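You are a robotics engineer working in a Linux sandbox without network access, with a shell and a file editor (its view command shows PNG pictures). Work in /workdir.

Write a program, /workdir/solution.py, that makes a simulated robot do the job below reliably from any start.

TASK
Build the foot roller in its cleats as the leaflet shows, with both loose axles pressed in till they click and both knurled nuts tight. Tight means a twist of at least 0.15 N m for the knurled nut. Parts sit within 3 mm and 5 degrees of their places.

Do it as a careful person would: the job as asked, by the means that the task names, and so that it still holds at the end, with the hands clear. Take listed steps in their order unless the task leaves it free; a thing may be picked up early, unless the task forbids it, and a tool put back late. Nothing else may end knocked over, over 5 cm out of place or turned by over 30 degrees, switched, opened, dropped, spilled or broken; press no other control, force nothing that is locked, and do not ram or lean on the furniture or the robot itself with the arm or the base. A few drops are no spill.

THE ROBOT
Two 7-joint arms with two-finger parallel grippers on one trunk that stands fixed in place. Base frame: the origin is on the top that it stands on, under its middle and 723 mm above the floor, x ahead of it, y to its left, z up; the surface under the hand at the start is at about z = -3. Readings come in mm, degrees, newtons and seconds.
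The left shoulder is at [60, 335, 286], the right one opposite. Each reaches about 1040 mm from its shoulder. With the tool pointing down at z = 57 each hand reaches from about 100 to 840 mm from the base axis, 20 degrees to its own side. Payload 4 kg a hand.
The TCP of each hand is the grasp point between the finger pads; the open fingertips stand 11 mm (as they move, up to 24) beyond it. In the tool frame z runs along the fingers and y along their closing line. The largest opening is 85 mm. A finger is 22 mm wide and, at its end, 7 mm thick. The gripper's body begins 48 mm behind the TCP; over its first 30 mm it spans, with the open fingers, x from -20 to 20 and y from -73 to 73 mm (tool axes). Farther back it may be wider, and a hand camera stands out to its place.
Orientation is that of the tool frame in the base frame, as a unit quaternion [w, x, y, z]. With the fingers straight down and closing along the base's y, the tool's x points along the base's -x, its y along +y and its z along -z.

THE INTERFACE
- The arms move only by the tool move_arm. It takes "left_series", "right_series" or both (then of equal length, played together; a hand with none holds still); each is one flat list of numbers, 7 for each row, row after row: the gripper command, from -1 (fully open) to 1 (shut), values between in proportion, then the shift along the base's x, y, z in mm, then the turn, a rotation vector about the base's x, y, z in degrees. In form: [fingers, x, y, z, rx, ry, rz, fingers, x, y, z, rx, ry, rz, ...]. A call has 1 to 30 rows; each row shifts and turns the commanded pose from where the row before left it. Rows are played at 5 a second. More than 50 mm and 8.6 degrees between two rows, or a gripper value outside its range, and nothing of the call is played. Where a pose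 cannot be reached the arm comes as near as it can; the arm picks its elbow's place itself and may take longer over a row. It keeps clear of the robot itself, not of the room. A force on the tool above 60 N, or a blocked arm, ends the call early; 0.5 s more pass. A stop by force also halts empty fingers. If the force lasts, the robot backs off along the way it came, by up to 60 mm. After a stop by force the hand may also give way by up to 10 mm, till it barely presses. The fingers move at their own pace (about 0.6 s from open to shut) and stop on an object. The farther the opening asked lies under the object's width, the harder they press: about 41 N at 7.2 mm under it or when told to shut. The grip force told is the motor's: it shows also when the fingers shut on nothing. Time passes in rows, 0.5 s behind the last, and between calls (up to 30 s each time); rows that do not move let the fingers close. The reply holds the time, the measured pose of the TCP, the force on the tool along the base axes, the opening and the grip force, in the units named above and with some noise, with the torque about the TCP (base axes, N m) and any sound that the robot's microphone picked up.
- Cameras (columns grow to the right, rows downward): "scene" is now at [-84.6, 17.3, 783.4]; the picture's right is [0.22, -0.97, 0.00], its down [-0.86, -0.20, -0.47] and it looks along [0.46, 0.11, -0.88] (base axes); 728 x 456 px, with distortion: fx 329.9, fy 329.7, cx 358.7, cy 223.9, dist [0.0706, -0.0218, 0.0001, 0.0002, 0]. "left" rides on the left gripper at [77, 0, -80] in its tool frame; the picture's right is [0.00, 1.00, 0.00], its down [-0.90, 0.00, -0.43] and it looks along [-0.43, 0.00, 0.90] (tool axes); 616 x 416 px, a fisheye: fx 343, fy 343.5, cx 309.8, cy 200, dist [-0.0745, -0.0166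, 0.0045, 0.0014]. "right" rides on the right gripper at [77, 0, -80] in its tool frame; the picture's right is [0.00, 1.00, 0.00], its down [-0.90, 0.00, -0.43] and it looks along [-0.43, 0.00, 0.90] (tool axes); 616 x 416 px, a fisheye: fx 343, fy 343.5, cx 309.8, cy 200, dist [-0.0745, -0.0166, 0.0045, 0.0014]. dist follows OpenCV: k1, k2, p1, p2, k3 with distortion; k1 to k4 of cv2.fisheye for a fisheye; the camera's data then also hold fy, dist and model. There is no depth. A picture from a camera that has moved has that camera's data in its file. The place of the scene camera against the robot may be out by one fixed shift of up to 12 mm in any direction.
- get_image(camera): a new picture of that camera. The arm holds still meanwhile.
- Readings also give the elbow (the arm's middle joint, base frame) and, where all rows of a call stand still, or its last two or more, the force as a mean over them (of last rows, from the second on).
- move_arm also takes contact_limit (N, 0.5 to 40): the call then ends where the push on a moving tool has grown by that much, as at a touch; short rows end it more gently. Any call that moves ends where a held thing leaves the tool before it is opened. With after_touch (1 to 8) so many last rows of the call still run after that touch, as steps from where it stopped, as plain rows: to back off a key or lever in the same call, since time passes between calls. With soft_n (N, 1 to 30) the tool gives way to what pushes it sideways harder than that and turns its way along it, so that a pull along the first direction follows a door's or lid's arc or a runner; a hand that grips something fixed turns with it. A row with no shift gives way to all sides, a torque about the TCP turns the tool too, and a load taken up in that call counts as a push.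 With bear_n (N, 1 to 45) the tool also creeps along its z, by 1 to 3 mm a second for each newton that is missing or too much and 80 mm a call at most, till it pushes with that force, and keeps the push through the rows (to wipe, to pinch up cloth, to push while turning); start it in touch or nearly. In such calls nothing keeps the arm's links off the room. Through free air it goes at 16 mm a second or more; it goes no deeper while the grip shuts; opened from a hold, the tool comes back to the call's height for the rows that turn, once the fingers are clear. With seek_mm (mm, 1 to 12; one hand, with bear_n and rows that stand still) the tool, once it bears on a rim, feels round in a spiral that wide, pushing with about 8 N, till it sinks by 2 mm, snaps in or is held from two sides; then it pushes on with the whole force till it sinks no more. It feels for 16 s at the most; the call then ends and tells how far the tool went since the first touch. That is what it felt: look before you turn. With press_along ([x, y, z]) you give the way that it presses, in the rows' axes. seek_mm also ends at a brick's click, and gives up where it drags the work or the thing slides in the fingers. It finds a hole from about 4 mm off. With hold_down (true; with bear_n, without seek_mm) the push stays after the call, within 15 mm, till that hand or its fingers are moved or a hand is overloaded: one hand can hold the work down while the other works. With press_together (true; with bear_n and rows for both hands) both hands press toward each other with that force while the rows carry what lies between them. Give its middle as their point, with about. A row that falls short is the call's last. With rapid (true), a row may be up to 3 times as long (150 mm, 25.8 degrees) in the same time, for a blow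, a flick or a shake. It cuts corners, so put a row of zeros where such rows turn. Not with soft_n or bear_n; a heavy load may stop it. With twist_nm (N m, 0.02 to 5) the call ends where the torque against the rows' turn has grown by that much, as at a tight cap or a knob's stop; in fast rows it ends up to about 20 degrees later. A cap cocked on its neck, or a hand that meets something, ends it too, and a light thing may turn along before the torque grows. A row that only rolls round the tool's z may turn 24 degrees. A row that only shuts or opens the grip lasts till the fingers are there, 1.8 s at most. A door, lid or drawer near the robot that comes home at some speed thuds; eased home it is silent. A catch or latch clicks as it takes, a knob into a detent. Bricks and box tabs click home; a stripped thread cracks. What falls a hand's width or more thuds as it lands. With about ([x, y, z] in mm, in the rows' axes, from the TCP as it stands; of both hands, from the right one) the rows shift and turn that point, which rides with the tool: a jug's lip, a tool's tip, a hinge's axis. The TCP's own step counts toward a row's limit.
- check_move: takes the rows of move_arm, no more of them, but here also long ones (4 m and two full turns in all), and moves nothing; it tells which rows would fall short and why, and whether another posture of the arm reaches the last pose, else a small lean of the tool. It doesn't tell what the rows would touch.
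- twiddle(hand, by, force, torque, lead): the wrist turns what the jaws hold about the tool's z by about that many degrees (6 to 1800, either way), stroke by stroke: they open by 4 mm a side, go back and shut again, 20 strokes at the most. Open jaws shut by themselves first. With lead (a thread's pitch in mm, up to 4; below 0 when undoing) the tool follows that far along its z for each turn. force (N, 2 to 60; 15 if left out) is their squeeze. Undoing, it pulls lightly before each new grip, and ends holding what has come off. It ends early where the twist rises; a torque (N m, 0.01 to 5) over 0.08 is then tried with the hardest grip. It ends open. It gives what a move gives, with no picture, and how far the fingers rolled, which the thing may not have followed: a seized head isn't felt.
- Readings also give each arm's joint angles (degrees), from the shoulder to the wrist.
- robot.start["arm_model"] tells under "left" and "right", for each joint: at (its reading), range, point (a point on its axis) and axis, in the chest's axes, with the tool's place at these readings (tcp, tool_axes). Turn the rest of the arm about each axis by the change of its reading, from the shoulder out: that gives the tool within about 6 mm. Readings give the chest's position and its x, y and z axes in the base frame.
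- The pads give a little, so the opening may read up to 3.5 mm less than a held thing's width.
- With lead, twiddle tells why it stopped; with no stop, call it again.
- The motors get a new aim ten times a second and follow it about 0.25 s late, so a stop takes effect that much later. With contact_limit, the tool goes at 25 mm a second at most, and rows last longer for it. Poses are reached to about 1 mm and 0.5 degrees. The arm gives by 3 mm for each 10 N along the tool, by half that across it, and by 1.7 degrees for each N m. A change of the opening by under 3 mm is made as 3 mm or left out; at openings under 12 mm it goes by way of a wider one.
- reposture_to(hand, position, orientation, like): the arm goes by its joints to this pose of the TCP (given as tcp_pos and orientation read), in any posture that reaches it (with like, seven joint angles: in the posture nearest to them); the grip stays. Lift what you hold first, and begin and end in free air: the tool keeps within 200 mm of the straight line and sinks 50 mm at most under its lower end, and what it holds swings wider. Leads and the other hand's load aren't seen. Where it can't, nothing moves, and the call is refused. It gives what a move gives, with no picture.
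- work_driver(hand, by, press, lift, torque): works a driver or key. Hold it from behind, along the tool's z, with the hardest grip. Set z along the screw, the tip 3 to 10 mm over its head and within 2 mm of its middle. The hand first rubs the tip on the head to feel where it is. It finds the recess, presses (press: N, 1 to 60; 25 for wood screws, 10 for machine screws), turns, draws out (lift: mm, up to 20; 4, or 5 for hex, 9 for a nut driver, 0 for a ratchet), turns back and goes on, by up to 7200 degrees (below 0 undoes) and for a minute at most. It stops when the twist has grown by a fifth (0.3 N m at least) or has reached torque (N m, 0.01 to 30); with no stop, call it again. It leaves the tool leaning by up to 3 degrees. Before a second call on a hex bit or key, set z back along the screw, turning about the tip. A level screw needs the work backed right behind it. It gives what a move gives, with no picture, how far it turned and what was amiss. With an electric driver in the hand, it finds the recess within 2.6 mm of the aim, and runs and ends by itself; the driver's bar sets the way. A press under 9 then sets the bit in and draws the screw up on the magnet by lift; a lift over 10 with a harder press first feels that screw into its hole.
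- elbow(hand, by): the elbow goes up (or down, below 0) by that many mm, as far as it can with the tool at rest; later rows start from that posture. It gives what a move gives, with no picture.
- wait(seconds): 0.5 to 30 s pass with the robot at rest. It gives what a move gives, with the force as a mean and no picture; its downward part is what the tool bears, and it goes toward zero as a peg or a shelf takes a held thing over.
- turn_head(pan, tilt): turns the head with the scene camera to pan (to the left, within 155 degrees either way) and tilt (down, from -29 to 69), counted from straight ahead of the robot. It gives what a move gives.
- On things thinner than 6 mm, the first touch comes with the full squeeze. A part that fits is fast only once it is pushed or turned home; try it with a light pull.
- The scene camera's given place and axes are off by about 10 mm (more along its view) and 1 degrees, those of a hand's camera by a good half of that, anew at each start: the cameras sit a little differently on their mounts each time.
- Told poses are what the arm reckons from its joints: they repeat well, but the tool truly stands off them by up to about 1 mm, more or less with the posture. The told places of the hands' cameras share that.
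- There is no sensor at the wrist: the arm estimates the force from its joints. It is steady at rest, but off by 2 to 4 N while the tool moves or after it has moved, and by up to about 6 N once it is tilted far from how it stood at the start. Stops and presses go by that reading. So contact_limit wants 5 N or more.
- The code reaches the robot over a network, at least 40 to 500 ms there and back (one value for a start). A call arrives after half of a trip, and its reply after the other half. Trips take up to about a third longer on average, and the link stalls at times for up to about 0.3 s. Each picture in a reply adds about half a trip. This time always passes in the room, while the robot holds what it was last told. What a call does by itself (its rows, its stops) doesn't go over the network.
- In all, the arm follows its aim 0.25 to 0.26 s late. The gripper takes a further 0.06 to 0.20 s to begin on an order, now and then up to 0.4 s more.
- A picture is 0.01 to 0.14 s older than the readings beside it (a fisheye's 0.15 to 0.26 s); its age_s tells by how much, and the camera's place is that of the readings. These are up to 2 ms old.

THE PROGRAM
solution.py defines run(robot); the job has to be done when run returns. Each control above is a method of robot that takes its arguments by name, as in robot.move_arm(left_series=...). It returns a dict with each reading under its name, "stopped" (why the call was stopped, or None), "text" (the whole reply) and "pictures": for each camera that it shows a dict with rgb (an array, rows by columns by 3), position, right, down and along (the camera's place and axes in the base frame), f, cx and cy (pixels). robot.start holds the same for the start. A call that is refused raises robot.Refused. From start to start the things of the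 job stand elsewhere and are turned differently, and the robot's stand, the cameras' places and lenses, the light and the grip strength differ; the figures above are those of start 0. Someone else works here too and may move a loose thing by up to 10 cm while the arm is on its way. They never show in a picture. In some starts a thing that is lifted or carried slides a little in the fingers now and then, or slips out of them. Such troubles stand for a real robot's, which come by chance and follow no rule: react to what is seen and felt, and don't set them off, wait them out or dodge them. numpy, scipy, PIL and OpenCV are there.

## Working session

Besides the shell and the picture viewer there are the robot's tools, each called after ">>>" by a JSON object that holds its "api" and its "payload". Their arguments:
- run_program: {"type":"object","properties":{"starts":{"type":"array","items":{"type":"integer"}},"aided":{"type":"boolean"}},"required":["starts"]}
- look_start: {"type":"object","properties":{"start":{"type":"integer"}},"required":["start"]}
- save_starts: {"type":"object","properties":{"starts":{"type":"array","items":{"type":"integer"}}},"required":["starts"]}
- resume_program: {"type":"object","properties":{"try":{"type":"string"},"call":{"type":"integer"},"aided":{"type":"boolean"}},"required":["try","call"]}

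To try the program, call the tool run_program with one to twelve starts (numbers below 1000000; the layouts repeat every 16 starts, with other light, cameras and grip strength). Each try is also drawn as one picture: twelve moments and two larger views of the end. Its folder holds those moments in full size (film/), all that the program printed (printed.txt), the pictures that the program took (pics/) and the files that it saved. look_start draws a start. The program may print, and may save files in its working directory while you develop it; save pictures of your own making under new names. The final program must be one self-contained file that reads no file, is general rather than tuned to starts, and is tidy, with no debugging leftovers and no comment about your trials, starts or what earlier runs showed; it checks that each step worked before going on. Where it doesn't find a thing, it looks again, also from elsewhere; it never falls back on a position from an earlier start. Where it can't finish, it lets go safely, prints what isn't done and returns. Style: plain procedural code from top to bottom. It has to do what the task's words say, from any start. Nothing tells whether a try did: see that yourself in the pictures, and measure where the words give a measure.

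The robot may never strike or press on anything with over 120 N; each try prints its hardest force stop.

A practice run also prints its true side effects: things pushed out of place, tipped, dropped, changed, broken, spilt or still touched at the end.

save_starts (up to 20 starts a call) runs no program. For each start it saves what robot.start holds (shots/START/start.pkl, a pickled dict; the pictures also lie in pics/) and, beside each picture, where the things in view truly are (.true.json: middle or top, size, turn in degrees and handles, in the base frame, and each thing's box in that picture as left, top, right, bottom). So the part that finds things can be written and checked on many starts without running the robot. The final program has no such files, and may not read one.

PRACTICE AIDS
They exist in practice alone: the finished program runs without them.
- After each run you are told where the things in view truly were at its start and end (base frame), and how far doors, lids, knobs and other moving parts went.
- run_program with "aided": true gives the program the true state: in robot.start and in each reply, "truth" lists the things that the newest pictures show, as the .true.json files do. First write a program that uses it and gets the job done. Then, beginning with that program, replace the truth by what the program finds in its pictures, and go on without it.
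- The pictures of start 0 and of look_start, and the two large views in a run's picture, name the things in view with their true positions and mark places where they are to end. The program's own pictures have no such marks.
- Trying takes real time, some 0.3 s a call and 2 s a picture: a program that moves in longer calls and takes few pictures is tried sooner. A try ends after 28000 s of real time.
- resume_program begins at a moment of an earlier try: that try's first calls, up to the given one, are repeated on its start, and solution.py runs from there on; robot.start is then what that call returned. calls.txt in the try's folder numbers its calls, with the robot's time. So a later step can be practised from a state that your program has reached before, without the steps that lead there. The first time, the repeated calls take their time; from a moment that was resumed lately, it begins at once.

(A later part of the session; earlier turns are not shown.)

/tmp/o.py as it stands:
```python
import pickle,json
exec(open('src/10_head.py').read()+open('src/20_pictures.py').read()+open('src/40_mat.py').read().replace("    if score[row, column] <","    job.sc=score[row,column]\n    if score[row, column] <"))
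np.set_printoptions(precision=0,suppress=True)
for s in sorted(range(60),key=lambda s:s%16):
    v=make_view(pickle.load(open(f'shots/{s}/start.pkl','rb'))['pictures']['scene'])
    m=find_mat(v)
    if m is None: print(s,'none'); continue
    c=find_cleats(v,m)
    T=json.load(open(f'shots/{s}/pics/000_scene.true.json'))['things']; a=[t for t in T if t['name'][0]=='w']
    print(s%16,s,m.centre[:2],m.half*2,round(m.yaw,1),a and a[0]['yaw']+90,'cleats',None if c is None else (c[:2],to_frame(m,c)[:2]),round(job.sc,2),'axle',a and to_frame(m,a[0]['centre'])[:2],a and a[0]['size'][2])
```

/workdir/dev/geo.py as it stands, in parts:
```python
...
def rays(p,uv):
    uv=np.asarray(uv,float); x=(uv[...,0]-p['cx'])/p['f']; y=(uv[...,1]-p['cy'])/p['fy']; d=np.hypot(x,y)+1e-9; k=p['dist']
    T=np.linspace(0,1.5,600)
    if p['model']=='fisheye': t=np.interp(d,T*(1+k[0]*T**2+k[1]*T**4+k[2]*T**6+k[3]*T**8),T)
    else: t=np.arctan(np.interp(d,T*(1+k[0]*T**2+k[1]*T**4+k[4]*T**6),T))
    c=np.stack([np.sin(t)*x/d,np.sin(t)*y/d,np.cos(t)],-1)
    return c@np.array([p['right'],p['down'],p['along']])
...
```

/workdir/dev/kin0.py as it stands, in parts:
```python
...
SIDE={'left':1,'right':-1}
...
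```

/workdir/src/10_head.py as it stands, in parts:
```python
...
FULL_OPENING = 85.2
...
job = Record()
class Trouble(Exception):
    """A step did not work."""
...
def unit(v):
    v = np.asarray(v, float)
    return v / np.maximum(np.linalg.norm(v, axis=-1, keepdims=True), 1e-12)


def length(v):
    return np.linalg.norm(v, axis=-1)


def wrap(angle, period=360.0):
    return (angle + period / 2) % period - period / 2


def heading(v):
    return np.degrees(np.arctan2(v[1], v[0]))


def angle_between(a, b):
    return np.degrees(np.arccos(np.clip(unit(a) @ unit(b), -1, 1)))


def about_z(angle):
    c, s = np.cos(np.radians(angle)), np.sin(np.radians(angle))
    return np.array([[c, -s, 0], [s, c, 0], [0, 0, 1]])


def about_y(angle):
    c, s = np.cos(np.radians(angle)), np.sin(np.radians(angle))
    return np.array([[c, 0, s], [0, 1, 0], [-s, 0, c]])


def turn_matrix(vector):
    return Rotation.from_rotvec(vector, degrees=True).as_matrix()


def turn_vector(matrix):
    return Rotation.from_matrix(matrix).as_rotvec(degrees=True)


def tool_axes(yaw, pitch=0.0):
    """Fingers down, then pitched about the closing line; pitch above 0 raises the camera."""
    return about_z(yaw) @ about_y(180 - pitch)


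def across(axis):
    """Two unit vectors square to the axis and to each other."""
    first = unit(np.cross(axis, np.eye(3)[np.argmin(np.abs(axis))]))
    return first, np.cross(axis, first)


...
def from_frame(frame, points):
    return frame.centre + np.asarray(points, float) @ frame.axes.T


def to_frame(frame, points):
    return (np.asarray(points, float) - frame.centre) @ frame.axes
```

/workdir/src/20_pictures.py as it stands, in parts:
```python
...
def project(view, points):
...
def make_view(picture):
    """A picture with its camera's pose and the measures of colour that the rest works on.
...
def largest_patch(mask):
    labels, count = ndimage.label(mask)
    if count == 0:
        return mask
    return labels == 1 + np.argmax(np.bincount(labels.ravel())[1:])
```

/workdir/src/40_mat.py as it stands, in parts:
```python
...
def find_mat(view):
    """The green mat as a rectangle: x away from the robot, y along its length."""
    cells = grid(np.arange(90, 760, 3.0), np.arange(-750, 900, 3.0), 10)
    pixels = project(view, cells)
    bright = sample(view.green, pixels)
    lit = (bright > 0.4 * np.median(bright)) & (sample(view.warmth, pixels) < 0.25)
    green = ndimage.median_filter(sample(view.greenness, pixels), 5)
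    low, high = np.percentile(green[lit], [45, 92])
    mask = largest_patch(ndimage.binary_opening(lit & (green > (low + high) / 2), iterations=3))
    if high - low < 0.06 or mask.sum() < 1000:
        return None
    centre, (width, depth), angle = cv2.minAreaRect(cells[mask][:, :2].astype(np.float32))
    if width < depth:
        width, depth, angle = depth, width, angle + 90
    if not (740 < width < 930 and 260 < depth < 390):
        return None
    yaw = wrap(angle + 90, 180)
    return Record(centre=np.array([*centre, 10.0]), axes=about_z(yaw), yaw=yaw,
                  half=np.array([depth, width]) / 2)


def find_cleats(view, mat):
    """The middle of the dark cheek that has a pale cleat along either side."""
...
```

View /workdir/v/a.png

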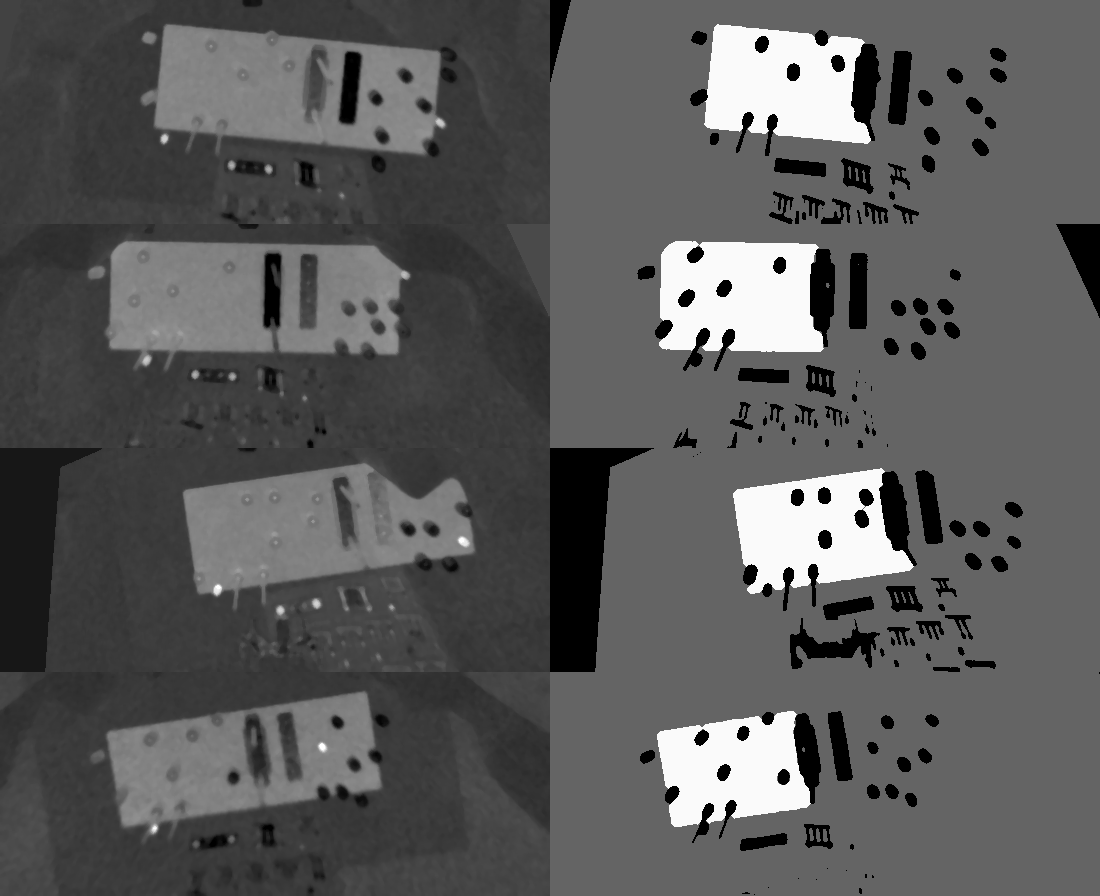

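```bash
cd /workdir; python3 - <<'E'
s=open('src/40_mat.py').read()
s=s.replace("""    mask = largest_patch(ndimage.binary_opening(lit & (green > (low + high) / 2), iterations=3))
""","""    labels, _ = ndimage.label(ndimage.binary_opening(lit & (green > (low + high) / 2), None, 3))
    sizes = np.bincount(labels.ravel(), labels.ravel() > 0)
    mask = sizes[labels] > 0.1 * sizes.max()
""")
open('src/40_mat.py','w').write(s)
E
python3 /tmp/o.py | sed 's/array//g; s/\. / /g; s/\.\]/]/g; s/  */ /g'
```

```text
0 0 [358 142] [315 843] -5.6 -7.0 cleats (([332., 191]), ([-30., 46])) 0.51 axle [ 91 -228] 131.0
0 16 [323 113] [305 822] -7.1 -7.0 cleats (([300., 164]), ([-29., 48])) 0.51 axle [ 128 -193] 131.0
0 32 [344 137] [313 841] -5.9 -7.0 cleats (([319., 186]), ([-30., 46])) 0.45 axle [ 105 -222] 131.0
0 48 [336 149] [315 852] -6.6 -7.0 cleats (([311., 198]), ([-30., 46])) 0.53 axle [ 117 -231] 131.0
1 1 [310 16] [327 872] -1.0 -1.0 cleats (([281., 64]), ([-30., 48])) 0.58 axle [ 102 -214] 137.0
1 17 [303 40] [324 873] 0.0 -1.0 cleats (([273., 88]), ([-30., 48])) 0.55 axle [ 106 -240] 137.0
1 33 [300 30] [324 864] 0.0 -1.0 cleats (([270., 80]), ([-30., 50])) 0.51 axle [ 109 -230] 137.0
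1 49 [302 33] [325 868] -0.7 -1.0 cleats (([273., 80]), ([-30., 46])) 0.55 axle [ 110 -232] 137.0
2 2 [335 -11] [327 865] -9.7 -9.0 cleats (([315., 47]), ([-30., 54])) 0.49 axle [ 113 -190] 136.0
2 18 [327 13] [318 849] -10.0 -9.0 cleats (([306., 65]), ([-30., 48])) 0.51 axle [ 127 -211] 136.0
2 34 [326 21] [317 839] -8.0 -9.0 cleats (([303., 73]), ([-29., 48])) 0.37 axle [ 122 -223] 136.0
2 50 [335 10] [331 877] -9.4 -9.0 cleats (([313., 68]), ([-31., 54])) 0.5 axle [ 116 -211] 136.0
3 3 [333 31] [307 817] -3.8 -4.0 cleats (([307., 81]), ([-30., 48])) 0.54 axle [ 109 -194] 130.0
3 19 [334 39] [308 819] -3.9 -4.0 cleats (([307., 87]), ([-30., 46])) 0.36 axle [ 109 -202] 130.0
3 35 [336 41] [307 815] -4.7 -4.0 cleats (([311., 89]), ([-29., 46])) 0.47 axle [ 110 -202] 130.0
3 51 [335 38] [311 825] -3.5 -4.0 cleats (([309., 88]), ([-29., 48])) 0.3 axle [ 106 -202] 130.0
4 4 [325 95] [305 819] -8.3 -8.0 cleats (([303., 145]), ([-29., 46])) 0.49 axle [ 112 -218] 128.0
4 20 [316 89] [305 820] -9.3 -8.0 cleats (([294., 139]), ([-30., 46])) 0.47 axle [ 123 -209] 128.0
4 36 [329 82] [295 789] -8.8 -8.0 cleats (([308., 127]), ([-28., 42])) 0.5 axle [ 107 -206] 128.0
4 52 [328 96] [300 800] -9.1 -8.0 cleats (([307., 142]), ([-28., 42])) 0.56 axle [ 112 -218] 128.0
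5 5 [366 141] [311 821] 4.0 3.0 cleats (([335., 187]), ([-27., 48])) 0.46 axle [ 94 -211] 127.0
5 21 [359 126] [297 796] 1.9 3.0 cleats (([329., 167]), ([-29., 42])) 0.38 axle [ 109 -193] 127.0
5 37 [381 125] [311 822] 3.8 3.0 cleats (([348., 173]), ([-30., 50])) 0.43 axle [ 80 -194] 127.0
5 53 [361 112] [303 801] 4.1 3.0 cleats (([332., 158]), ([-26., 48])) 0.44 axle [ 100 -183] 127.0
6 6 [393 117] [306 803] -7.3 -9.0 cleats (([369., 168]), ([-31., 48])) 0.44 axle [ 86 -187] 127.0
6 22 [379 155] [301 806] -8.1 -9.0 cleats (([358., 205]), ([-28., 46])) 0.36 axle [ 109 -222] 127.0
6 38 [375 139] [297 801] -8.4 -9.0 cleats (([354., 187]), ([-28., 44])) 0.46 axle [ 111 -205] 127.0
6 54 [396 153] [311 829] -8.9 -9.0 cleats (([372., 201]), ([-31., 44])) 0.51 axle [ 94 -221] 127.0
7 7 [298 -0] [319 837] -4.2 -4.0 cleats (([270., 54]), ([-32., 52])) 0.52 axle [ 111 -187] 131.0
7 23 [301 17] [307 813] -2.5 -4.0 cleats (([276., 64]), ([-27., 46])) 0.52 axle [ 103 -208] 131.0
7 39 [303 13] [321 846] -2.5 -4.0 cleats (([276., 62]), ([-29., 48])) 0.49 axle [ 101 -204] 131.0
7 55 [328 35] [322 837] -3.5 -4.0 cleats (([303., 83]), ([-28., 46])) 0.48 axle [ 81 -226] 131.0
8 8 [353 -19] [298 792] 8.9 9.0 cleats (([319., 24]), ([-27., 48])) 0.41 axle [ 115 -222] 129.0
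8 24 [392 -47] [318 831] 9.3 9.0 cleats (([351., 3]), ([-33., 56])) 0.46 axle [ 79 -188] 129.0
8 40 [390 -47] [313 821] 9.2 9.0 cleats (([350., 3]), ([-32., 56])) 0.41 axle [ 82 -189] 129.0
8 56 [354 -45] [312 823] 8.8 9.0 cleats (([315., 3]), ([-31., 54])) 0.48 axle [ 119 -195] 129.0
9 9 [402 71] [325 859] -12.2 -12.0 cleats (([379., 121]), ([-33., 44])) 0.46 axle [ 76 -247] 134.0
9 25 [368 65] [320 853] -12.3 -12.0 cleats (([347., 115]), ([-31., 44])) 0.48 axle [ 109 -234] 134.0
9 41 [371 67] [324 859] -11.8 -12.0 cleats (([350., 119]), ([-31., 46])) 0.5 axle [ 104 -238] 134.0
9 57 [354 69] [316 850] -12.0 -12.0 cleats (([335., 122]), ([-30., 48])) 0.47 axle [ 121 -236] 134.0
10 10 [370 27] [312 840] -13.2 -13.0 cleats (([350., 73]), ([-30., 40])) 0.43 axle [ 108 -234] 134.0
10 26 [406 9] [328 865] -13.2 -13.0 cleats (([387., 61]), ([-31., 46])) 0.49 axle [ 69 -225] 134.0
10 42 [377 -3] [320 844] -13.0 -13.0 cleats (([357., 51]), ([-32., 48])) 0.49 axle [ 94 -207] 134.0
10 58 [380 -16] [330 856] -13.9 -13.0 cleats (([356., 40]), ([-36., 48])) 0.5 axle [ 92 -194] 134.0
11 11 [311 235] [318 842] 8.4 8.0 cleats (([273., 278]), ([-31., 48])) 0.55 axle [ 105 -211] 134.0
11 27 [313 251] [323 864] 7.4 8.0 cleats (([275., 293]), ([-32., 46])) 0.48 axle [ 104 -224] 134.0
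11 43 [291 229] [315 836] 9.0 8.0 cleats (([254., 280]), ([-29., 56])) 0.46 axle [ 123 -209] 134.0
11 59 [317 234] [320 843] 6.9 8.0 cleats (([280., 282]), ([-31., 52])) 0.42 axle [ 104 -206] 134.0
12 12 [344 87] [309 828] 0.0 -1.0 cleats (([312., 135]), ([-31., 48])) 0.33 axle [ 100 -202] 128.0
12 28 [340 101] [311 828] 0.7 -1.0 cleats (([310., 151]), ([-29., 50])) 0.47 axle [ 102 -217] 128.0
12 44 [337 95] [306 820] 0.4 -1.0 cleats (([307., 140]), ([-30., 46])) 0.41 axle [ 105 -210] 128.0
13 13 [371 224] [321 856] 3.1 3.0 cleats (([337., 268]), ([-32., 46])) 0.48 axle [ 76 -231] 133.0
13 29 [331 174] [316 827] 3.9 3.0 cleats (([295., 223]), ([-33., 52])) 0.53 axle [ 117 -184] 133.0
13 45 [336 204] [323 856] 3.3 3.0 cleats (([301., 252]), ([-32., 50])) 0.48 axle [ 112 -213] 133.0
14 14 [370 -38] [321 850] -2.6 -4.0 cleats (([340., 11]), ([-32., 48])) 0.41 axle [ 96 -221] 136.0
14 30 [359 -34] [324 861] -3.6 -4.0 cleats (([331., 16]), ([-31., 48])) 0.44 axle [ 111 -224] 136.0
14 46 [357 -39] [333 881] -3.9 -4.0 cleats (([330., 13]), ([-30., 50])) 0.46 axle [ 114 -218] 136.0
15 15 [372 129] [310 825] -11.7 -12.0 cleats (([351., 178]), ([-30., 44])) 0.48 axle [ 106 -221] 129.0
15 31 [379 139] [310 822] -11.1 -12.0 cleats (([355., 185]), ([-32., 40])) 0.44 axle [ 99 -234] 129.0
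15 47 [362 116] [301 800] -10.4 -12.0 cleats (([340., 166]), ([-30., 46])) 0.38 axle [ 109 -208] 129.0
```

```bash
cd /workdir; cat > /tmp/o2.py <<'E'
import sys; sys.path.insert(0,'dev')
from geo import *
np.set_printoptions(precision=0,suppress=True)
R='runs/002_start0/'
def tri(obs):
    A=0;b=0
    for n,uv in obs:
        p=pickle.load(open(R+n+'.pkl','rb'))[0]; r=rays(p,uv); M=np.eye(3)-np.outer(r,r); A=A+M; b=b+M@p['position']
    return np.linalg.solve(A,b)
f=lambda x,y:(615.5-x/1.4,415.5-y/1.4)
print('top left',tri([('leaf1',f(291,150)),('leaf6',f(285,611-582)),('leaf3',f(923-862,185))]))
print('top right',tri([('leaf1',f(854,214)),('leaf4',f(1500-862,618-582))]))
print('foot left',tri([('leaf6',f(252,1127-582)),('leaf4',f(935-862,1078-582)),('leaf3',f(950-862,566))]))
g=lambda x,y:(x/1.3,y/1.3)
print('stud far',tri([('fix1',g(392,402)),('fix2',g(1049-800,353)),('fix3',g(255,993-540))]))
print('wood top far',tri([('fix1',g(392,382)),('fix2',g(1056-800,338)),('fix3',g(257,970-540))]))
print('holes',tri([('fix1',g(403,208)),('fix2',g(1175-800,247)),('fix3',g(367,782-540))]),tri([('fix1',g(412,134)),('fix2',g(1246-800,255)),('fix3',g(449,789-540))]))
E
python3 /tmp/o2.py
cat > src/30_motion.py <<'E'
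# ------------------------------------------------------------------ room to move

def box(centre, axes, half):
    return Record(centre=np.asarray(centre, float), axes=axes, half=np.asarray(half, float))


def cylinder(centre, axis, radius, height):
    """Like a box, but half holds two numbers: the radius and half the height."""
    return box(centre, np.column_stack([*across(axis), axis]), [radius, height / 2])


def post(foot, radius, height):
    return cylinder(np.asarray(foot) + UP * height / 2, UP, radius, height)


def distance(solid, points):
    """How far the points lie outside a box or cylinder; below 0 inside it."""
    local = np.abs(to_frame(solid, points))
    if len(solid.half) == 2:
        local = np.stack([length(local[..., :2]), local[..., 2]], axis=-1)
    beyond = local - solid.half
    return length(np.maximum(beyond, 0)) + np.minimum(beyond.max(axis=-1), 0)


def gap(balls, solids):
    """The least room between balls (rows of x, y, z, radius) and solids."""
    return min((np.min(distance(s, balls[:, :3]) - balls[:, 3]) for s in solids), default=1e3)


def fingertips(opening):
    """How far the fingertips stand beyond the TCP; they swing on links of 57 mm."""
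    return np.sqrt(57**2 - (opening / 2 - 5.5) ** 2) - 32.7


def finger_balls(pose, opening):
    """Balls that fill out the fingers as they go from this opening to 10 mm less."""
    inner, tip = opening / 2, fingertips(max(opening - 10, 0))
    outline = [(inner + 3.5, tip - 3, 3.5, 8), (inner + 6.5, tip - 11, 6.5, 6),
               (inner + 6.5, tip - 20, 6.5, 6), (inner + 6.5, tip - 30, 6.5, 6),
               (inner + 8, tip - 46, 8, 8), (inner + 22, tip - 49, 9, 8),
               (inner / 2 + 46, -48, 10, 8), (64, -72, 10, 9), (25, -60, 14, 8)]
    balls = np.array([(x * wide, side * y, z, radius) for y, z, radius, wide in outline
                      for x in (-1, 0, 1) for side in (-1, 1)])
    return np.column_stack([from_frame(pose, balls[:, :3]), balls[:, 3]])


def body_balls(pose):
    """Balls that fill out the gripper's body, its camera and the wrist behind them."""
    balls = np.array([(0, 0, -72, 25), (0, 0, -105, 40), (0, 0, -140, 40), (-42, 0, -95, 21),
                      (-42, 0, -118, 21), (84, 0, -100, 23), (55, 0, -112, 12),
                      (60, 25, -155, 32), (60, -25, -155, 32), (0, 0, -185, 44),
                      (0, 0, -230, 44), (0, 0, -270, 48)], float)
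    return np.column_stack([from_frame(pose, balls[:, :3]), balls[:, 3]])


def shoulder(hand):
    return np.array([60.0, 330.0 * SIDE[hand], 285.8])


def arm_pose(hand, joints):
    """The tool's pose at these joint angles, with balls that fill out upper arm and forearm."""
    side = SIDE[hand]
    axes = about_z(-side * joints[0]) @ about_y(joints[1])
    elbow = shoulder(hand) + UPPER_ARM * axes[:, 2]
    axes = axes @ about_z(side * joints[2]) @ about_y(joints[3])
    wrist = elbow + FOREARM * axes[:, 2]
    axes = axes @ about_z(side * joints[4]) @ about_y(joints[5]) @ about_z(side * joints[6] + 180)
    line = np.vstack([np.linspace(shoulder(hand), elbow, 8)[2:], np.linspace(elbow, wrist, 6)])
    return Record(centre=wrist + HAND * axes[:, 2], axes=axes,
                  balls=np.column_stack([line, np.full(len(line), 56.0)]))


def posture(hand, pose):
    """Joint angles that reach the pose with the elbow on top, clear of their limits, or None."""
    reach = pose.centre - HAND * pose.axes[:, 2] - shoulder(hand)
    cosine = (reach @ reach - UPPER_ARM**2 - FOREARM**2) / (2 * UPPER_ARM * FOREARM)
    bend = np.degrees(np.arccos(np.clip(cosine, -1, 1)))
    if not 18 < bend < 141 or length(reach[:2]) < 110 or abs(heading(reach)) > 110:
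        return None
    lean = angle_between(reach, UP) - heading([UPPER_ARM + FOREARM * cosine,
                                               FOREARM * np.sqrt(1 - cosine**2)])
    rest = (about_z(heading(reach)) @ about_y(lean + bend)).T @ pose.axes @ about_z(180)
    swivel = wrap(heading(rest[:, 2]), 180)
    rest = about_z(-swivel) @ rest
    nod = heading([rest[2, 2], rest[0, 2]])
    roll = heading((about_y(-nod) @ rest)[:, 0])
    if abs(nod) > 112 or abs(roll) > 165 or (abs(nod) < 14 and abs(swivel) > 12):
        return None
    side = SIDE[hand]
    return np.array([-side * heading(reach), lean, 0, bend, side * swivel, nod, side * roll])


def surroundings(hand):
    """The walls round the table, the leaflet, the head's column and the other arm."""
    mat = job.mat
    deep, wide = mat.half
    solids = [box(from_frame(mat, [0, side * (wide + 305), 0]), mat.axes, [2000, 100, 2000])
              for side in (-1, 1)]
    solids.append(box(from_frame(mat, [deep + 310, 0, 0]), mat.axes, [100, 2000, 2000]))
    solids += [job.leaflet, post([15, 0, 0], 65, 850), post(shoulder(OTHER[hand]) * [1, 1, 0], 52, 400)]
    other = arm_pose(OTHER[hand], job.now[OTHER[hand] + "_joint angles"])
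    line = [*other.balls[[0, 5, 11], :3], other.centre + 25 * other.axes[:, 2]]
    for start, end, radius in zip(line, line[1:], (56, 56, 90)):
        solids.append(cylinder((start + end) / 2, unit(end - start), radius, length(end - start) + 50))
    return solids


def arm_room(hand, joints, around):
    """The least room that arm and gripper's body have to the surroundings."""
    pose = arm_pose(hand, joints)
    body = body_balls(pose)
    return min(gap(np.vstack([pose.balls, body]), around),
               gap(body, [post(shoulder(hand) * [1, 1, 0], 52, 340)]))


def hand_room(hand, pose, opening, solids):
    """The least room that the gripper, and what it carries, has to the solids."""
    balls = [finger_balls(pose, opening), body_balls(pose)]
    load = job.load[hand]
    if load is not None:
        balls.append(np.column_stack([from_frame(pose, load[:, :3]), load[:, 3]]))
    return gap(np.vstack(balls), solids)


def obstacles(but=None):
    """The table, the mat and all that stands on them."""
    mat = job.mat
    solids = [box([400, 0, job.table - 100], np.eye(3), [3000, 3000, 100]),
              box(mat.centre - 50 * UP, mat.axes, [*mat.half, 50]), job.leaflet]
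    solids += [post(shoulder(hand) * [1, 1, 0], 50, 340) for hand in SIDE]
    return solids + job.fixed + [part for part in job.parts if part is not but]


# ------------------------------------------------------------------ moving

def tool(hand):
    w, x, y, z = job.now[hand + "_orientation"]
    return Record(centre=np.array(job.now[hand + "_tcp_pos"], float),
                  axes=Rotation.from_quat([x, y, z, w]).as_matrix())


def shifted(pose, by):
    return Record(centre=pose.centre + by, axes=pose.axes)


def at_height(pose, z):
    return shifted(pose, UP * (z - pose.centre[2]))


def note(reply):
    job.now = reply
    log(reply)  # DEV
    return reply


def move(hand, goal, step=45.0, rest=0, **options):
    """Goes straight to the goal, easing in and out. Returns why it stopped early, or None."""
    start = job.aim[hand]
    shift, turn = goal.centre - start.centre, turn_vector(goal.axes @ start.axes.T)
    need = max(length(shift) / step, length(turn) / 8.0)
    shares = np.ones(max(int(np.ceil(need)), 1))
    if need > 0.4 and step > 10:
        shares = np.array([0.4, *np.ones(max(int(np.ceil(need - 1.2)), 0)), 0.6, 0.2])
    grip = 1 - 2 * job.opening[hand] / FULL_OPENING
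    rows = [[grip, *(share * shift), *(share * turn)] for share in [*shares / shares.sum(), *[0] * rest]]
    for first in range(0, len(rows), 30):
        series = [float(number) for row in rows[first:first + 30] for number in row]
        stopped = note(job.robot.move_arm(**{hand + "_series": series}, **options))["stopped"]
        if stopped:
            break
    job.aim[hand] = tool(hand) if stopped or "bear_n" in options else goal
    return stopped


def go(hand, goal, step=45.0):
    """A straight move through free air."""
    stopped = move(hand, goal, step)
    if stopped or length(tool(hand).centre - goal.centre) > 6:
        job.aim[hand] = tool(hand)
        raise Trouble(f"the {hand} hand did not get where it was sent ({stopped or 'out of reach'})")


def set_fingers(hand, opening):
    job.opening[hand] = min(opening, FULL_OPENING)
    move(hand, job.aim[hand], rest=1)
    return job.now[hand + "_grip_width"]


def swing(hand, pose, joints):
    """Goes by the joints to the pose, in the given posture."""
    x, y, z, w = (float(q) for q in Rotation.from_matrix(pose.axes).as_quat())
    try:
        stopped = note(job.robot.reposture_to(hand=hand, position=[float(c) for c in pose.centre],
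                                              orientation=[w, x, y, z],
                                              like=[float(q) for q in joints]))["stopped"]
    except job.robot.Refused as refusal:
        raise Trouble(f"the {hand} arm cannot swing there ({refusal})") from None
    job.aim[hand] = tool(hand) if stopped else pose
    if stopped:
        raise Trouble(f"the {hand} arm was stopped ({stopped})")


def swing_is_clear(hand, start, end):
    """Whether arm, hand and load keep their distance on the way between two postures."""
    around, solids = surroundings(hand), obstacles()
    count = int(np.abs(end - start) @ [1, 1, 1, 1, 0.5, 0.5, 0.2] / 4) + 3
    for share in np.linspace(0, 1, count)[1:]:
        joints = start + share * (end - start)
        margin = 8 + 15 * np.sin(np.pi * share)
        if (arm_room(hand, joints, around) < 5
                or hand_room(hand, arm_pose(hand, joints), job.opening[hand], solids + around) < margin):
            return False
    return True


def line_is_clear(hand, start, end, margin):
    """Whether the arm can follow a straight line, with this much room round hand and load."""
    around, solids = surroundings(hand), obstacles()
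    shift, turn = end.centre - start.centre, turn_vector(end.axes @ start.axes.T)
    before = None
    for share in np.linspace(0, 1, int(length(shift) / 18 + length(turn) / 8) + 2)[1:]:
        pose = Record(centre=start.centre + share * shift, axes=turn_matrix(share * turn) @ start.axes)
        joints = posture(hand, pose)
        if (joints is None or (before is not None and np.abs(joints - before).max() > 45)
                or arm_room(hand, joints, around) < 5
                or hand_room(hand, pose, job.opening[hand], solids + around) < margin):
            return False
        before = joints
    return True


def stations(hand):
    """Postures that an arm may pass through, lowest first. In the last it is out of the way."""
    side = SIDE[hand]
    roll = np.clip(job.now[hand + "_joint angles"][6], -120, 120)
    return [np.array([inward - side * job.mat.yaw, lean, 0, bend, 0, nod, roll])
            for inward, lean, bend, nod in ((20, 0, 103, 77), (45, 8, 92, 80), (15, -2, 88, 94),
                                            (12, -3, 55, 70))]


def swing_to(hand, goal, joints):
    """Swings to the goal, by way of a station if need be. False if no way is clear."""
    start = np.array(job.now[hand + "_joint angles"], float)
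    if swing_is_clear(hand, start, joints):
        swing(hand, goal, joints)
        return True
    for station in stations(hand):
        for roll in (start[6] / 2 + joints[6] / 2, start[6], joints[6]):
            station[6] = roll
            if swing_is_clear(hand, start, station) and swing_is_clear(hand, station, joints):
                swing(hand, arm_pose(hand, station), station)
                swing(hand, goal, joints)
                return True
    return False


def rise(hand, z):
    """Lifts the hand straight up toward the height z, as far as it can go."""
    start = job.aim[hand]
    for height in np.arange(z, start.centre[2] + 10, -30):
        if line_is_clear(hand, start, at_height(start, height), -2):
            return go(hand, at_height(start, height))


def park(hand):
    """Puts the arm up out of the other's way."""
    if job.parked[hand]:
        return
    joints = stations(hand)[-1]
    if not swing_to(hand, arm_pose(hand, joints), joints):
        rise(hand, 360)
        if not swing_to(hand, arm_pose(hand, joints), joints):
            raise Trouble(f"the {hand} arm has no clear way up")
    job.parked[hand] = True


def can_stand(hand, pose, opening, margin=10):
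    """Whether the hand can be at this pose, once the other arm is out of the way."""
    joints = posture(hand, pose)
    around = surroundings(hand)[:-3] + [post(shoulder(OTHER[hand]), 60, 470)]
    return (joints is not None and arm_room(hand, joints, around) > 10
            and hand_room(hand, pose, opening, obstacles() + around) > margin)


def travel(hand, goal, alone=True):
    """Takes the hand through free air to the goal, straight or by the joints, over what is in the way."""
    if alone:
        park(OTHER[hand])
    job.parked[hand] = False
    joints = posture(hand, goal)
    if joints is None:
        raise Trouble(f"the {hand} hand cannot reach there")
    start, now = job.aim[hand], np.array(job.now[hand + "_joint angles"])
    if (np.abs(joints - now)[[1, 3, 4, 5, 6]].max() < 35 and abs(now[2]) < 25
            and length(goal.centre - start.centre) < 220 and line_is_clear(hand, start, goal, 9)):
        return go(hand, goal)
    for height in (0, 250, 330, 400):
        rise(hand, height)
        over = at_height(goal, max(height, goal.centre[2]))
        while over.centre[2] > goal.centre[2] and not (posture(hand, over) is not None
                                                       and line_is_clear(hand, over, goal, 4)):
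            over = at_height(goal, max(over.centre[2] - 30, goal.centre[2]))
        if swing_to(hand, over, posture(hand, over)):
            return go(hand, goal) if over.centre[2] > goal.centre[2] else None
    raise Trouble(f"the {hand} hand has no clear way there")


def look(camera):
    """A new picture, with a hand camera's pose set right once its mount is known."""
    view = make_view(job.robot.get_image(camera=camera)["pictures"][camera])
    view.camera = camera
    if camera in SIDE:
        view.opening = job.now[camera + "_grip_width"]
        view.tool = tool(camera)
    keep(view)  # DEV
    return remounted(view, job.mount[camera]) if camera in job.mount else view


def remounted(view, mount):
    """The view with its camera shifted (mount[:3]) and turned (mount[3:]) in its own axes."""
    return Record(**{**vars(view), "centre": from_frame(view, mount[:3]),
                     "axes": view.axes @ turn_matrix(mount[3:])})


def camera_pose(place, yaw, pitch):
    """The tool's pose that has the hand camera at this place."""
    axes = tool_axes(yaw, pitch)
    return Record(centre=place - axes @ CAMERA_PLACE, axes=axes)


def look_from(hand, poses):
    """A picture from the first of the poses that the hand can get to, or None."""
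    for pose in poses:
        if can_stand(hand, pose, job.opening[hand], 15):
            try:
                travel(hand, pose)
            except Trouble:
                continue
            move(hand, pose)
            return look(hand)
    return None


E
cat > dev/devtools.py <<'E'
import pickle, time  # DEV
_DEV = Record(n=0, views=[], t=time.time())  # DEV
def log(r):  # DEV
    extra = {k: v for k, v in r.items() if not k.startswith(("left_", "right_", "chest", "head")) and "joints allow" not in k and k not in ("text", "clock", "pictures", "truth") and v}  # DEV
    if extra: print("      !", r["clock"], extra)  # DEV
def keep(v):  # DEV
    _DEV.n += 1; v.n = _DEV.n  # DEV
    pickle.dump({k: x for k, x in vars(v).items() if k in ("centre", "axes", "camera", "opening", "tool", "n")} | {"tag": getattr(_DEV, "tag", ""), "clock": job.now["clock"], "job": {k: x for k, x in vars(job).items() if k not in ("robot", "now")}}, open(f"v{_DEV.n:03d}.pkl", "wb"))  # DEV
def say(*a):  # DEV
    with np.printoptions(precision=2, suppress=True, linewidth=200): print(f"[{job.now['clock']:.0f} v{_DEV.n}]", *[round(float(x), 2) if isinstance(x, (float, np.floating)) else x for x in a])  # DEV
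E
```

```text
top left [711. 294. 261.]
top right [ 647. -101.  262.]
foot left [574. 319. -43.]
stud far [398. 167. 152.]
wood top far [398. 167. 139.]
holes [349. 173.  25.] [300. 179.  25.]
```

```bash
cd /workdir; df -h . | tail -1; cat > dev/run_collect.py <<'E'
def run(robot):
    vars(job).clear()
    job.robot, job.now = robot, robot.start
    job.aim = {h: tool(h) for h in SIDE}
    job.opening = dict.fromkeys(SIDE, FULL_OPENING); job.load = dict.fromkeys(SIDE); job.parked = dict.fromkeys(SIDE, False)
    job.mount = {}; job.parts = []; job.table = -3.0
    view = make_view(robot.start["pictures"]["scene"])
    mat = job.mat = find_mat(view); c = find_cleats(view, mat); job.c = c
    job.leaflet = box(from_frame(mat, [mat.half[0] + 132, 0, 100]), mat.axes @ about_y(31), [30, 215, 165])
    job.fixed = [box(mat.centre, mat.axes, [*mat.half, 160])]
    say("mat", mat.centre, mat.yaw, c)
    for hand in ("right", "left"):
        side = SIDE[hand]
        _DEV.tag = "cal"
        az = heading(c - shoulder(hand))
        for dyaw, pitch in ((140, 0), (90, 25), (50, 0), (0, -20), (0, 20), (-50, 0), (-90, 25), (-140, 0)):
            axes = tool_axes(az + 180 - side * dyaw * np.sign(job.now[hand + "_joint angles"][6]) if False else az + 180 + dyaw * -side * -1, pitch)
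            poses = [Record(centre=c - d * axes[:, 2], axes=axes) for d in (180, 200, 220, 250, 280)]
            v = look_from(hand, poses)
            say(hand, dyaw, pitch, v is not None and v.tool.centre, job.now[hand + "_joint angles"])
        _DEV.tag = "survey"
        for x, y in ((130, 70), (-60, 70), (-60, 240), (130, 240), (130, 410), (-60, 410)):
            poses = [camera_pose(from_frame(mat, [x + dx, side * y, z]), mat.yaw + 180, pitch) for dx in (0, 50, 100) for z in (380, 340) for pitch in (-12, 0, 12)]
            v = look_from(hand, poses)
            say(hand, x, y, v is not None and to_frame(mat, v.centre), job.now[hand + "_joint angles"])
E
cat > dev/build.sh <<'E'
#!/bin/bash
# build.sh [run stub] : development build with logging
cd /workdir
cat src/10_head.py dev/devtools.py $(ls src/[2-9]*.py) $1 > solution.py; python3 -m py_compile solution.py
E
chmod +x dev/build.sh; dev/build.sh dev/run_collect.py
```

```text
/dev/vda        252G  1.7G   80G   3% /
```

>>> {"api": "run_program", "payload": {"starts": [0,13]}}

```text
start 0: the program ran to its end; ended at 146 s after 87 calls; force stops 0; side effects: none; picture: runs/006_start0/film.png
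truly, at the start (base frame, mm): fluted roller middle [307.0, 573.0, 9.0], turned -11.0 degrees; fluted roller middle [299.0, 437.0, 23.0], turned -97.0 degrees; fluted roller middle [362.0, 350.0, 23.0], turned 83.0 degrees; fluted roller middle [244.0, 572.0, 16.0], turned -178.0 degrees; fluted roller middle [386.0, 491.0, 23.0], turned -152.0 degrees; fluted roller middle [509.0, 508.0, 23.0], turned -157.0 degrees; fluted roller middle [562.0, 361.0, 13.0], turned -96.0 degrees; fluted roller middle [472.0, 367.0, 23.0], turned 41.0 degrees; grooved roller middle [183.0, 53.0, 27.0], turned 60.0 degrees; grooved roller middle [280.0, -31.0, 27.0], turned 73.0 degrees; grooved roller middle [198.0, -120.0, 27.0], turned -109.0 degrees; grooved roller middle [256.0, 99.0, 27.0], turned 16.0 degrees; grooved roller middle [182.0, -306.0, 13.0], turned -18.0 degrees; grooved roller middle [353.0, -308.0, 20.0], turned -140.0 degrees; drilled cheek middle [334.0, 279.0, 18.0], turned -7.0 degrees; wooden axle middle [426.0, -94.0, 76.0], turned -97.0 degrees
truly, at the end (base frame, mm): fluted roller middle [307.0, 573.0, 9.0], turned -11.0 degrees; fluted roller middle [299.0, 437.0, 23.0], turned -97.0 degrees; fluted roller middle [362.0, 350.0, 23.0], turned 83.0 degrees; fluted roller middle [244.0, 572.0, 16.0], turned -178.0 degrees; fluted roller middle [386.0, 491.0, 23.0], turned -152.0 degrees; fluted roller middle [509.0, 508.0, 23.0], turned -157.0 degrees; fluted roller middle [562.0, 361.0, 13.0], turned -96.0 degrees; fluted roller middle [472.0, 367.0, 23.0], turned 41.0 degrees; grooved roller middle [183.0, 53.0, 27.0], turned 60.0 degrees; grooved roller middle [280.0, -31.0, 27.0], turned 73.0 degrees; grooved roller middle [198.0, -120.0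, 27.0], turned -109.0 degrees; grooved roller middle [256.0, 99.0, 27.0], turned 16.0 degrees; grooved roller middle [182.0, -306.0, 13.0], turned -18.0 degrees; grooved roller middle [353.0, -308.0, 20.0], turned -140.0 degrees; drilled cheek middle [334.0, 279.0, 18.0], turned -7.0 degrees; wooden axle middle [426.0, -94.0, 76.0], turned -97.0 degrees
[0 v0] mat [357.52 142.22  10.  ] -5.63 [332.18 190.94  24.  ]
[18 v1] right 140 0 [332.3 191.  204.3] [63.1, 42.5, 1.7, 62.7, -1.2, 74.8, -138.8]
[27 v2] right 90 25 [407.2 151.8 205.3] [42.0, 49.5, -0.4, 53.9, -23.1, 86.0, -66.5]
[30 v3] right 50 0 [331.9 190.6 204.3] [62.5, 42.5, 0.3, 62.7, 0.0, 74.8, -49.7]
[36 v4] right 0 -20 [300.5 130.3 211.9] [63.4, 21.3, 1.2, 102.6, -0.4, 36.2, 0.2]
[36 v4] right 0 20 False [63.4, 21.3, 1.2, 102.6, -0.4, 36.2, 0.2]
[44 v5] right -50 0 [332.3 190.5 205. ] [61.3, 42.7, -1.9, 62.2, 1.3, 75.3, 49.1]
[44 v5] right -90 25 False [61.3, 42.7, -1.9, 62.2, 1.3, 75.3, 49.1]
[52 v6] right -140 0 [332.3 191.1 203.7] [60.9, 42.5, -2.9, 62.9, 2.0, 74.4, 138.9]
[63 v7] right 130 70 [129.38 -68.95 379.3 ] [53.5, 27.2, 0.3, 74.1, 10.5, 72.8, -61.3]
[66 v8] right -60 70 [-60.3  -69.38 379.9 ] [65.1, 19.2, -6.2, 82.8, 2.1, 78.2, -76.8]
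[69 v9] right -60 240 [ -60.11 -239.38  379.8 ] [62.9, -3.6, -6.1, 113.5, 11.9, 67.3, -78.9]
[72 v10] right 130 240 [ 130.13 -239.5   379.6 ] [45.6, 9.2, 7.4, 99.9, 7.8, 62.6, -47.1]
[74 v11] right 130 410 [ 129.8  -409.35  379.2 ] [31.2, -3.7, 16.9, 113.6, 5.9, 58.9, -22.3]
[78 v12] right -60 410 [ -60.23 -409.21  380.  ] [23.8, -17.1, 0.7, 117.7, -5.6, 90.0, -28.0]
[86 v13] left 140 0 [332.2 191.7 203.6] [23.8, 7.6, -3.5, 119.6, 0.9, 52.7, -140.7]
[94 v14] left 90 25 [370.6 266.5 205.1] [-7.2, 18.1, 1.3, 111.4, -22.2, 67.3, -42.6]
[97 v15] left 50 0 [332.2 191.1 204.2] [17.1, 7.8, -10.9, 119.4, 1.9, 52.8, -52.0]
[101 v16] left 0 -20 [265.7 224.9 230.4] [27.1, -20.0, 0.3, 140.5, 0.1, 39.9, 0.3]
[105 v17] left 0 20 [393.3 159.5 212. ] [26.5, 29.1, -0.6, 89.5, 0.3, 81.4, -0.2]
[110 v18] left -50 0 [332.  190.8 204.5] [23.6, 7.5, -3.9, 119.4, 0.9, 53.1, 48.8]
[113 v19] left -90 25 [293.9 115.8 205.6] [51.6, 18.9, -13.4, 110.9, 25.6, 68.9, 38.8]
[120 v20] left -140 0 [332.3 190.7 204.3] [26.8, 7.5, 0.1, 119.5, -0.2, 53.0, 140.4]
[130 v21] left 130 70 [129.26  69.71 380.8 ] [23.7, 5.1, 3.3, 104.6, 3.3, 58.8, -15.9]
[133 v22] left -60 70 [-60.82  69.34 381.2 ] [25.1, -20.2, -8.4, 125.0, 3.0, 64.6, -28.4]
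[138 v23] left -60 240 [-60.94 239.65 381.2 ] [-25.2, -20.7, 1.2, 125.7, -6.6, 64.9, 34.3]
[140 v24] left 130 240 [129.16 239.82 381.4 ] [-18.4, 5.3, -10.3, 104.6, -2.3, 58.5, 15.0]
[143 v25] left 130 410 [129.22 409.34 381.5 ] [-33.9, 15.0, -1.6, 92.4, -7.9, 63.3, 41.1]
[146 v26] left -60 410 [-61.04 409.77 381.3 ] [-49.0, -1.7, 8.0, 111.8, -11.6, 64.7, 67.3]

start 13: the program ran to its end; ended at 150 s after 85 calls; force stops 0; side effects: none; picture: runs/006_start13/film.png
truly, at the start (base frame, mm): fluted roller middle [257.0, 634.0, 19.0], turned 29.0 degrees; fluted roller middle [414.0, 645.0, 13.0], turned -41.0 degrees; fluted roller middle [244.0, 437.0, 26.0], turned -87.0 degrees; fluted roller middle [326.0, 659.0, 16.0], turned 5.0 degrees; fluted roller middle [316.0, 425.0, 26.0], turned -5.0 degrees; fluted roller middle [464.0, 462.0, 26.0], turned -103.0 degrees; fluted roller middle [495.0, 528.0, 19.0], turned 77.0 degrees; fluted roller middle [470.0, 588.0, 26.0], turned 39.0 degrees; grooved roller middle [225.0, -29.0, 31.0], turned 124.0 degrees; grooved roller middle [246.0, -147.0, 31.0], turned -53.0 degrees; grooved roller middle [170.0, 47.0, 17.0], turned -51.0 degrees; grooved roller middle [313.0, 178.0, 31.0], turned 62.0 degrees; grooved roller middle [356.0, 67.0, 31.0], turned 106.0 degrees; grooved roller middle [392.0, 152.0, 31.0], turned 27.0 degrees; drilled cheek middle [380.0, 482.0, 21.0], turned -80.0 degrees; wooden axle middle [460.0, -2.0, 80.0], turned -87.0 degrees
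truly, at the end (base frame, mm): fluted roller middle [257.0, 634.0, 19.0], turned 29.0 degrees; fluted roller middle [414.0, 645.0, 13.0], turned -41.0 degrees; fluted roller middle [244.0, 437.0, 26.0], turned -87.0 degrees; fluted roller middle [326.0, 659.0, 16.0], turned 5.0 degrees; fluted roller middle [316.0, 425.0, 26.0], turned -5.0 degrees; fluted roller middle [464.0, 462.0, 26.0], turned -103.0 degrees; fluted roller middle [495.0, 528.0, 19.0], turned 77.0 degrees; fluted roller middle [470.0, 588.0, 26.0], turned 39.0 degrees; grooved roller middle [225.0, -29.0, 31.0], turned 124.0 degrees; grooved roller middle [246.0, -147.0, 31.0], turned -53.0 degrees; grooved roller middle [170.0, 47.0, 17.0], turned -51.0 degrees; grooved roller middle [313.0, 178.0, 31.0], turned 62.0 degrees; grooved roller middle [356.0, 67.0, 31.0], turned 106.0 degrees; grooved roller middle [392.0, 152.0, 31.0], turned 27.0 degrees; drilled cheek middle [380.0, 482.0, 21.0], turned -80.0 degrees; wooden axle middle [460.0, -2.0, 80.0], turned -87.0 degrees
[0 v0] mat [371.4  224.11  10.  ] 3.07 [336.99 268.33  24.  ]
[18 v1] right 140 0 [336.9 268.5 203.7] [66.0, 55.3, 3.2, 36.8, -2.5, 88.1, -139.0]
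[28 v2] right 90 25 [413.8 232.9 205.6] [46.5, 64.4, -3.3, 22.3, -21.0, 100.1, -75.5]
[31 v3] right 50 0 [337.3 268.2 204.2] [66.5, 54.8, 5.2, 37.9, -4.4, 87.3, -48.3]
[39 v4] right 0 -20 [307.9 206.4 211.7] [64.5, 29.6, -0.9, 88.7, 1.1, 41.6, -0.9]
[39 v4] right 0 20 False [64.5, 29.6, -0.9, 88.7, 1.1, 41.6, -0.9]
[46 v5] right -50 0 [337.  268.1 203.7] [64.6, 55.3, -1.5, 36.9, 1.3, 87.9, 49.7]
[46 v5] right -90 25 False [64.6, 55.3, -1.5, 36.9, 1.3, 87.9, 49.7]
[55 v6] right -140 0 [336.7 268.7 204.2] [64.3, 55.4, -3.0, 36.7, 2.6, 88.0, 139.3]
[66 v7] right 130 70 [129.88 -69.16 379.6 ] [56.9, 39.7, 1.4, 52.2, 8.7, 81.0, -53.5]
[70 v8] right -60 70 [-60.75 -70.16 379.7 ] [74.3, 26.0, 0.0, 76.0, 11.7, 74.4, -73.9]
[72 v9] right -60 240 [ -60.34 -240.23  379.9 ] [65.7, 5.4, 1.1, 104.3, 11.5, 65.0, -66.0]
[76 v10] right 130 240 [ 129.64 -239.99  380.3 ] [48.0, 21.2, 6.8, 83.4, 5.5, 66.3, -40.6]
[78 v11] right 130 410 [ 129.47 -409.62  379.9 ] [31.5, 9.8, 10.2, 99.2, 2.4, 59.8, -19.5]
[82 v12] right -60 410 [ -60.53 -410.06  379.8 ] [34.1, -3.1, 4.7, 107.1, -5.3, 86.9, -25.8]
[90 v13] left 140 0 [336.9 268.5 203.8] [11.0, 4.7, -1.0, 122.9, -0.2, 52.4, -139.5]
[98 v14] left 90 25 [355.5 350.3 205.1] [-24.6, 16.0, 0.2, 114.5, -21.5, 66.6, -41.0]
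[101 v15] left 50 0 [337.1 268.5 203.9] [-0.4, 5.3, -13.7, 122.4, 1.7, 52.5, -51.9]
[101 v15] left 0 -20 False [-0.4, 5.3, -13.7, 122.4, 1.7, 52.5, -51.9]
[106 v16] left 0 20 [403.9 253.4 211.7] [12.0, 26.4, -0.6, 94.1, 0.2, 79.4, -0.1]
[111 v17] left -50 0 [337.2 268.4 204.4] [11.6, 4.7, -1.0, 122.8, 0.4, 52.5, 49.6]
[115 v18] left -90 25 [318.6 186.  205. ] [37.1, 17.0, -15.5, 114.0, 25.1, 68.4, 36.6]
[122 v19] left -140 0 [337.2 268.6 204. ] [9.5, 4.8, -2.9, 122.7, 0.3, 52.5, 139.9]
[132 v20] left 130 70 [128.78  69.1  381.  ] [13.0, 2.8, 6.9, 107.3, 2.1, 58.2, -10.2]
[135 v21] left -60 70 [-60.97  69.55 381.2 ] [15.2, -24.2, -2.3, 127.2, 3.5, 65.9, -21.5]
[140 v22] left -60 240 [-60.28 239.56 381.1 ] [-47.5, -18.2, -0.3, 124.2, -9.1, 65.7, 47.2]
[144 v23] left 130 240 [129.43 240.11 380.6 ] [-37.3, 5.9, -14.8, 104.0, -2.9, 59.2, 20.8]
[147 v24] left 130 410 [129.02 410.07 380.8 ] [-52.8, 17.6, -9.5, 89.1, -5.4, 64.7, 42.8]
[150 v25] left -60 410 [-61.28 409.55 381.2 ] [-70.7, 2.3, -0.5, 107.8, -12.1, 65.6, 71.8]
```

```bash
cd /workdir; python3 - <<'E'
s=open('dev/devtools.py').read()
s=s.replace('print("      !", r["clock"], extra)','say("      !", extra)')
s=s.replace("else x for x in a])","else x for x in a], file=open('log.txt', 'a'))")
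open('dev/devtools.py','w').write(s)
E
cat > dev/lab.py <<'E'
# offline access to the program's functions and to recorded tries
import glob, json, pickle, sys, os, time
for f in sorted(glob.glob('/workdir/src/*.py')): exec(compile(open(f).read(), f, 'exec'))
np.set_printoptions(precision=2, suppress=True, linewidth=200)
_DEV=Record(n=0)
def say(*a): print(*[round(float(x), 2) if isinstance(x, (float, np.floating)) else x for x in a])
def rdir(run): return glob.glob(f'/workdir/runs/{run}')[0]
def metas(run): return [pickle.load(open(f,'rb')) for f in sorted(glob.glob(rdir(run)+'/v*.pkl'))]
def load(run, n, state=False, mount=True):
    d=rdir(run); pics=[p for p in sorted(glob.glob(d+'/pics/*.png'),key=lambda p:int(os.path.basename(p).split('_')[0])) if '/000_' not in p]
    m=pickle.load(open(f'{d}/v{n:03d}.pkl','rb')); p=json.load(open(pics[n-1][:-3]+'json')); p['rgb']=cv2.imread(pics[n-1])[:,:,::-1]
    v=make_view(p); v.rgb=p['rgb']
    for k in ('camera','opening','tool','n','tag'): setattr(v,k,m.get(k))
    if state: vars(job).update(m['job'])
    return remounted(v,job.mount[v.camera]) if mount and v.camera in getattr(job,'mount',{}) else v
def tagged(run, tag, cam=None, **k): return [load(run,m['n'],**k) for m in metas(run) if m['tag']==tag and cam in (None,m['camera'])]
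def truth(start):
    seen={}
    if not os.path.exists(f'/workdir/shots/{start}'): start%=16
    for c in ('scene','left','right'):
        for t in json.load(open(f'/workdir/shots/{start}/pics/000_{c}.true.json'))['things']: seen[(t['name'],tuple(t['centre']))]=t
    return list(seen.values())
def crop(v, P, half=50, size=250, marks=(), img=None):
    c=project(v,P) if len(P)==3 else np.array(P,float); k=size/(2*half)
    M=np.array([[k,0,size/2-k*c[0]],[0,k,size/2-k*c[1]]]); im=cv2.warpAffine(np.ascontiguousarray(v.rgb if img is None else img),M,(size,size),flags=cv2.INTER_CUBIC)
    for pts,col in marks:
        pts=np.asarray(pts)
        if not pts.size: continue
        pts=project(v,pts) if pts.shape[-1]==3 else pts
        for q in pts.reshape(-1,2): cv2.circle(im,tuple(int(round(x*8)) for x in M@[*q,1]),7,col,-1,cv2.LINE_AA,3)
    cv2.putText(im,str(getattr(v,'n','')),(2,12),0,0.45,(255,255,0),1)
    return im
def sheet(ims, cols, name='a'):
    h=max(i.shape[0] for i in ims); w=max(i.shape[1] for i in ims); M=np.zeros((h*((len(ims)+cols-1)//cols),w*cols,3),np.uint8)
    for k,i in enumerate(ims): M[k//cols*h:k//cols*h+i.shape[0],k%cols*w:k%cols*w+i.shape[1]]=i
    cv2.imwrite(f'/workdir/v/{name}.png',M[:,:,::-1])
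E
cat > /tmp/o.py <<'E'
exec(open('dev/lab.py').read())
ims=[]
for r in ('006_start0','006_start13'):
    for v in tagged(r,'cal',state=True)[:10]: ims.append(crop(v,job.c,75,280))
sheet(ims,5)
E
python3 /tmp/o.py
```

```text
(no output)
```

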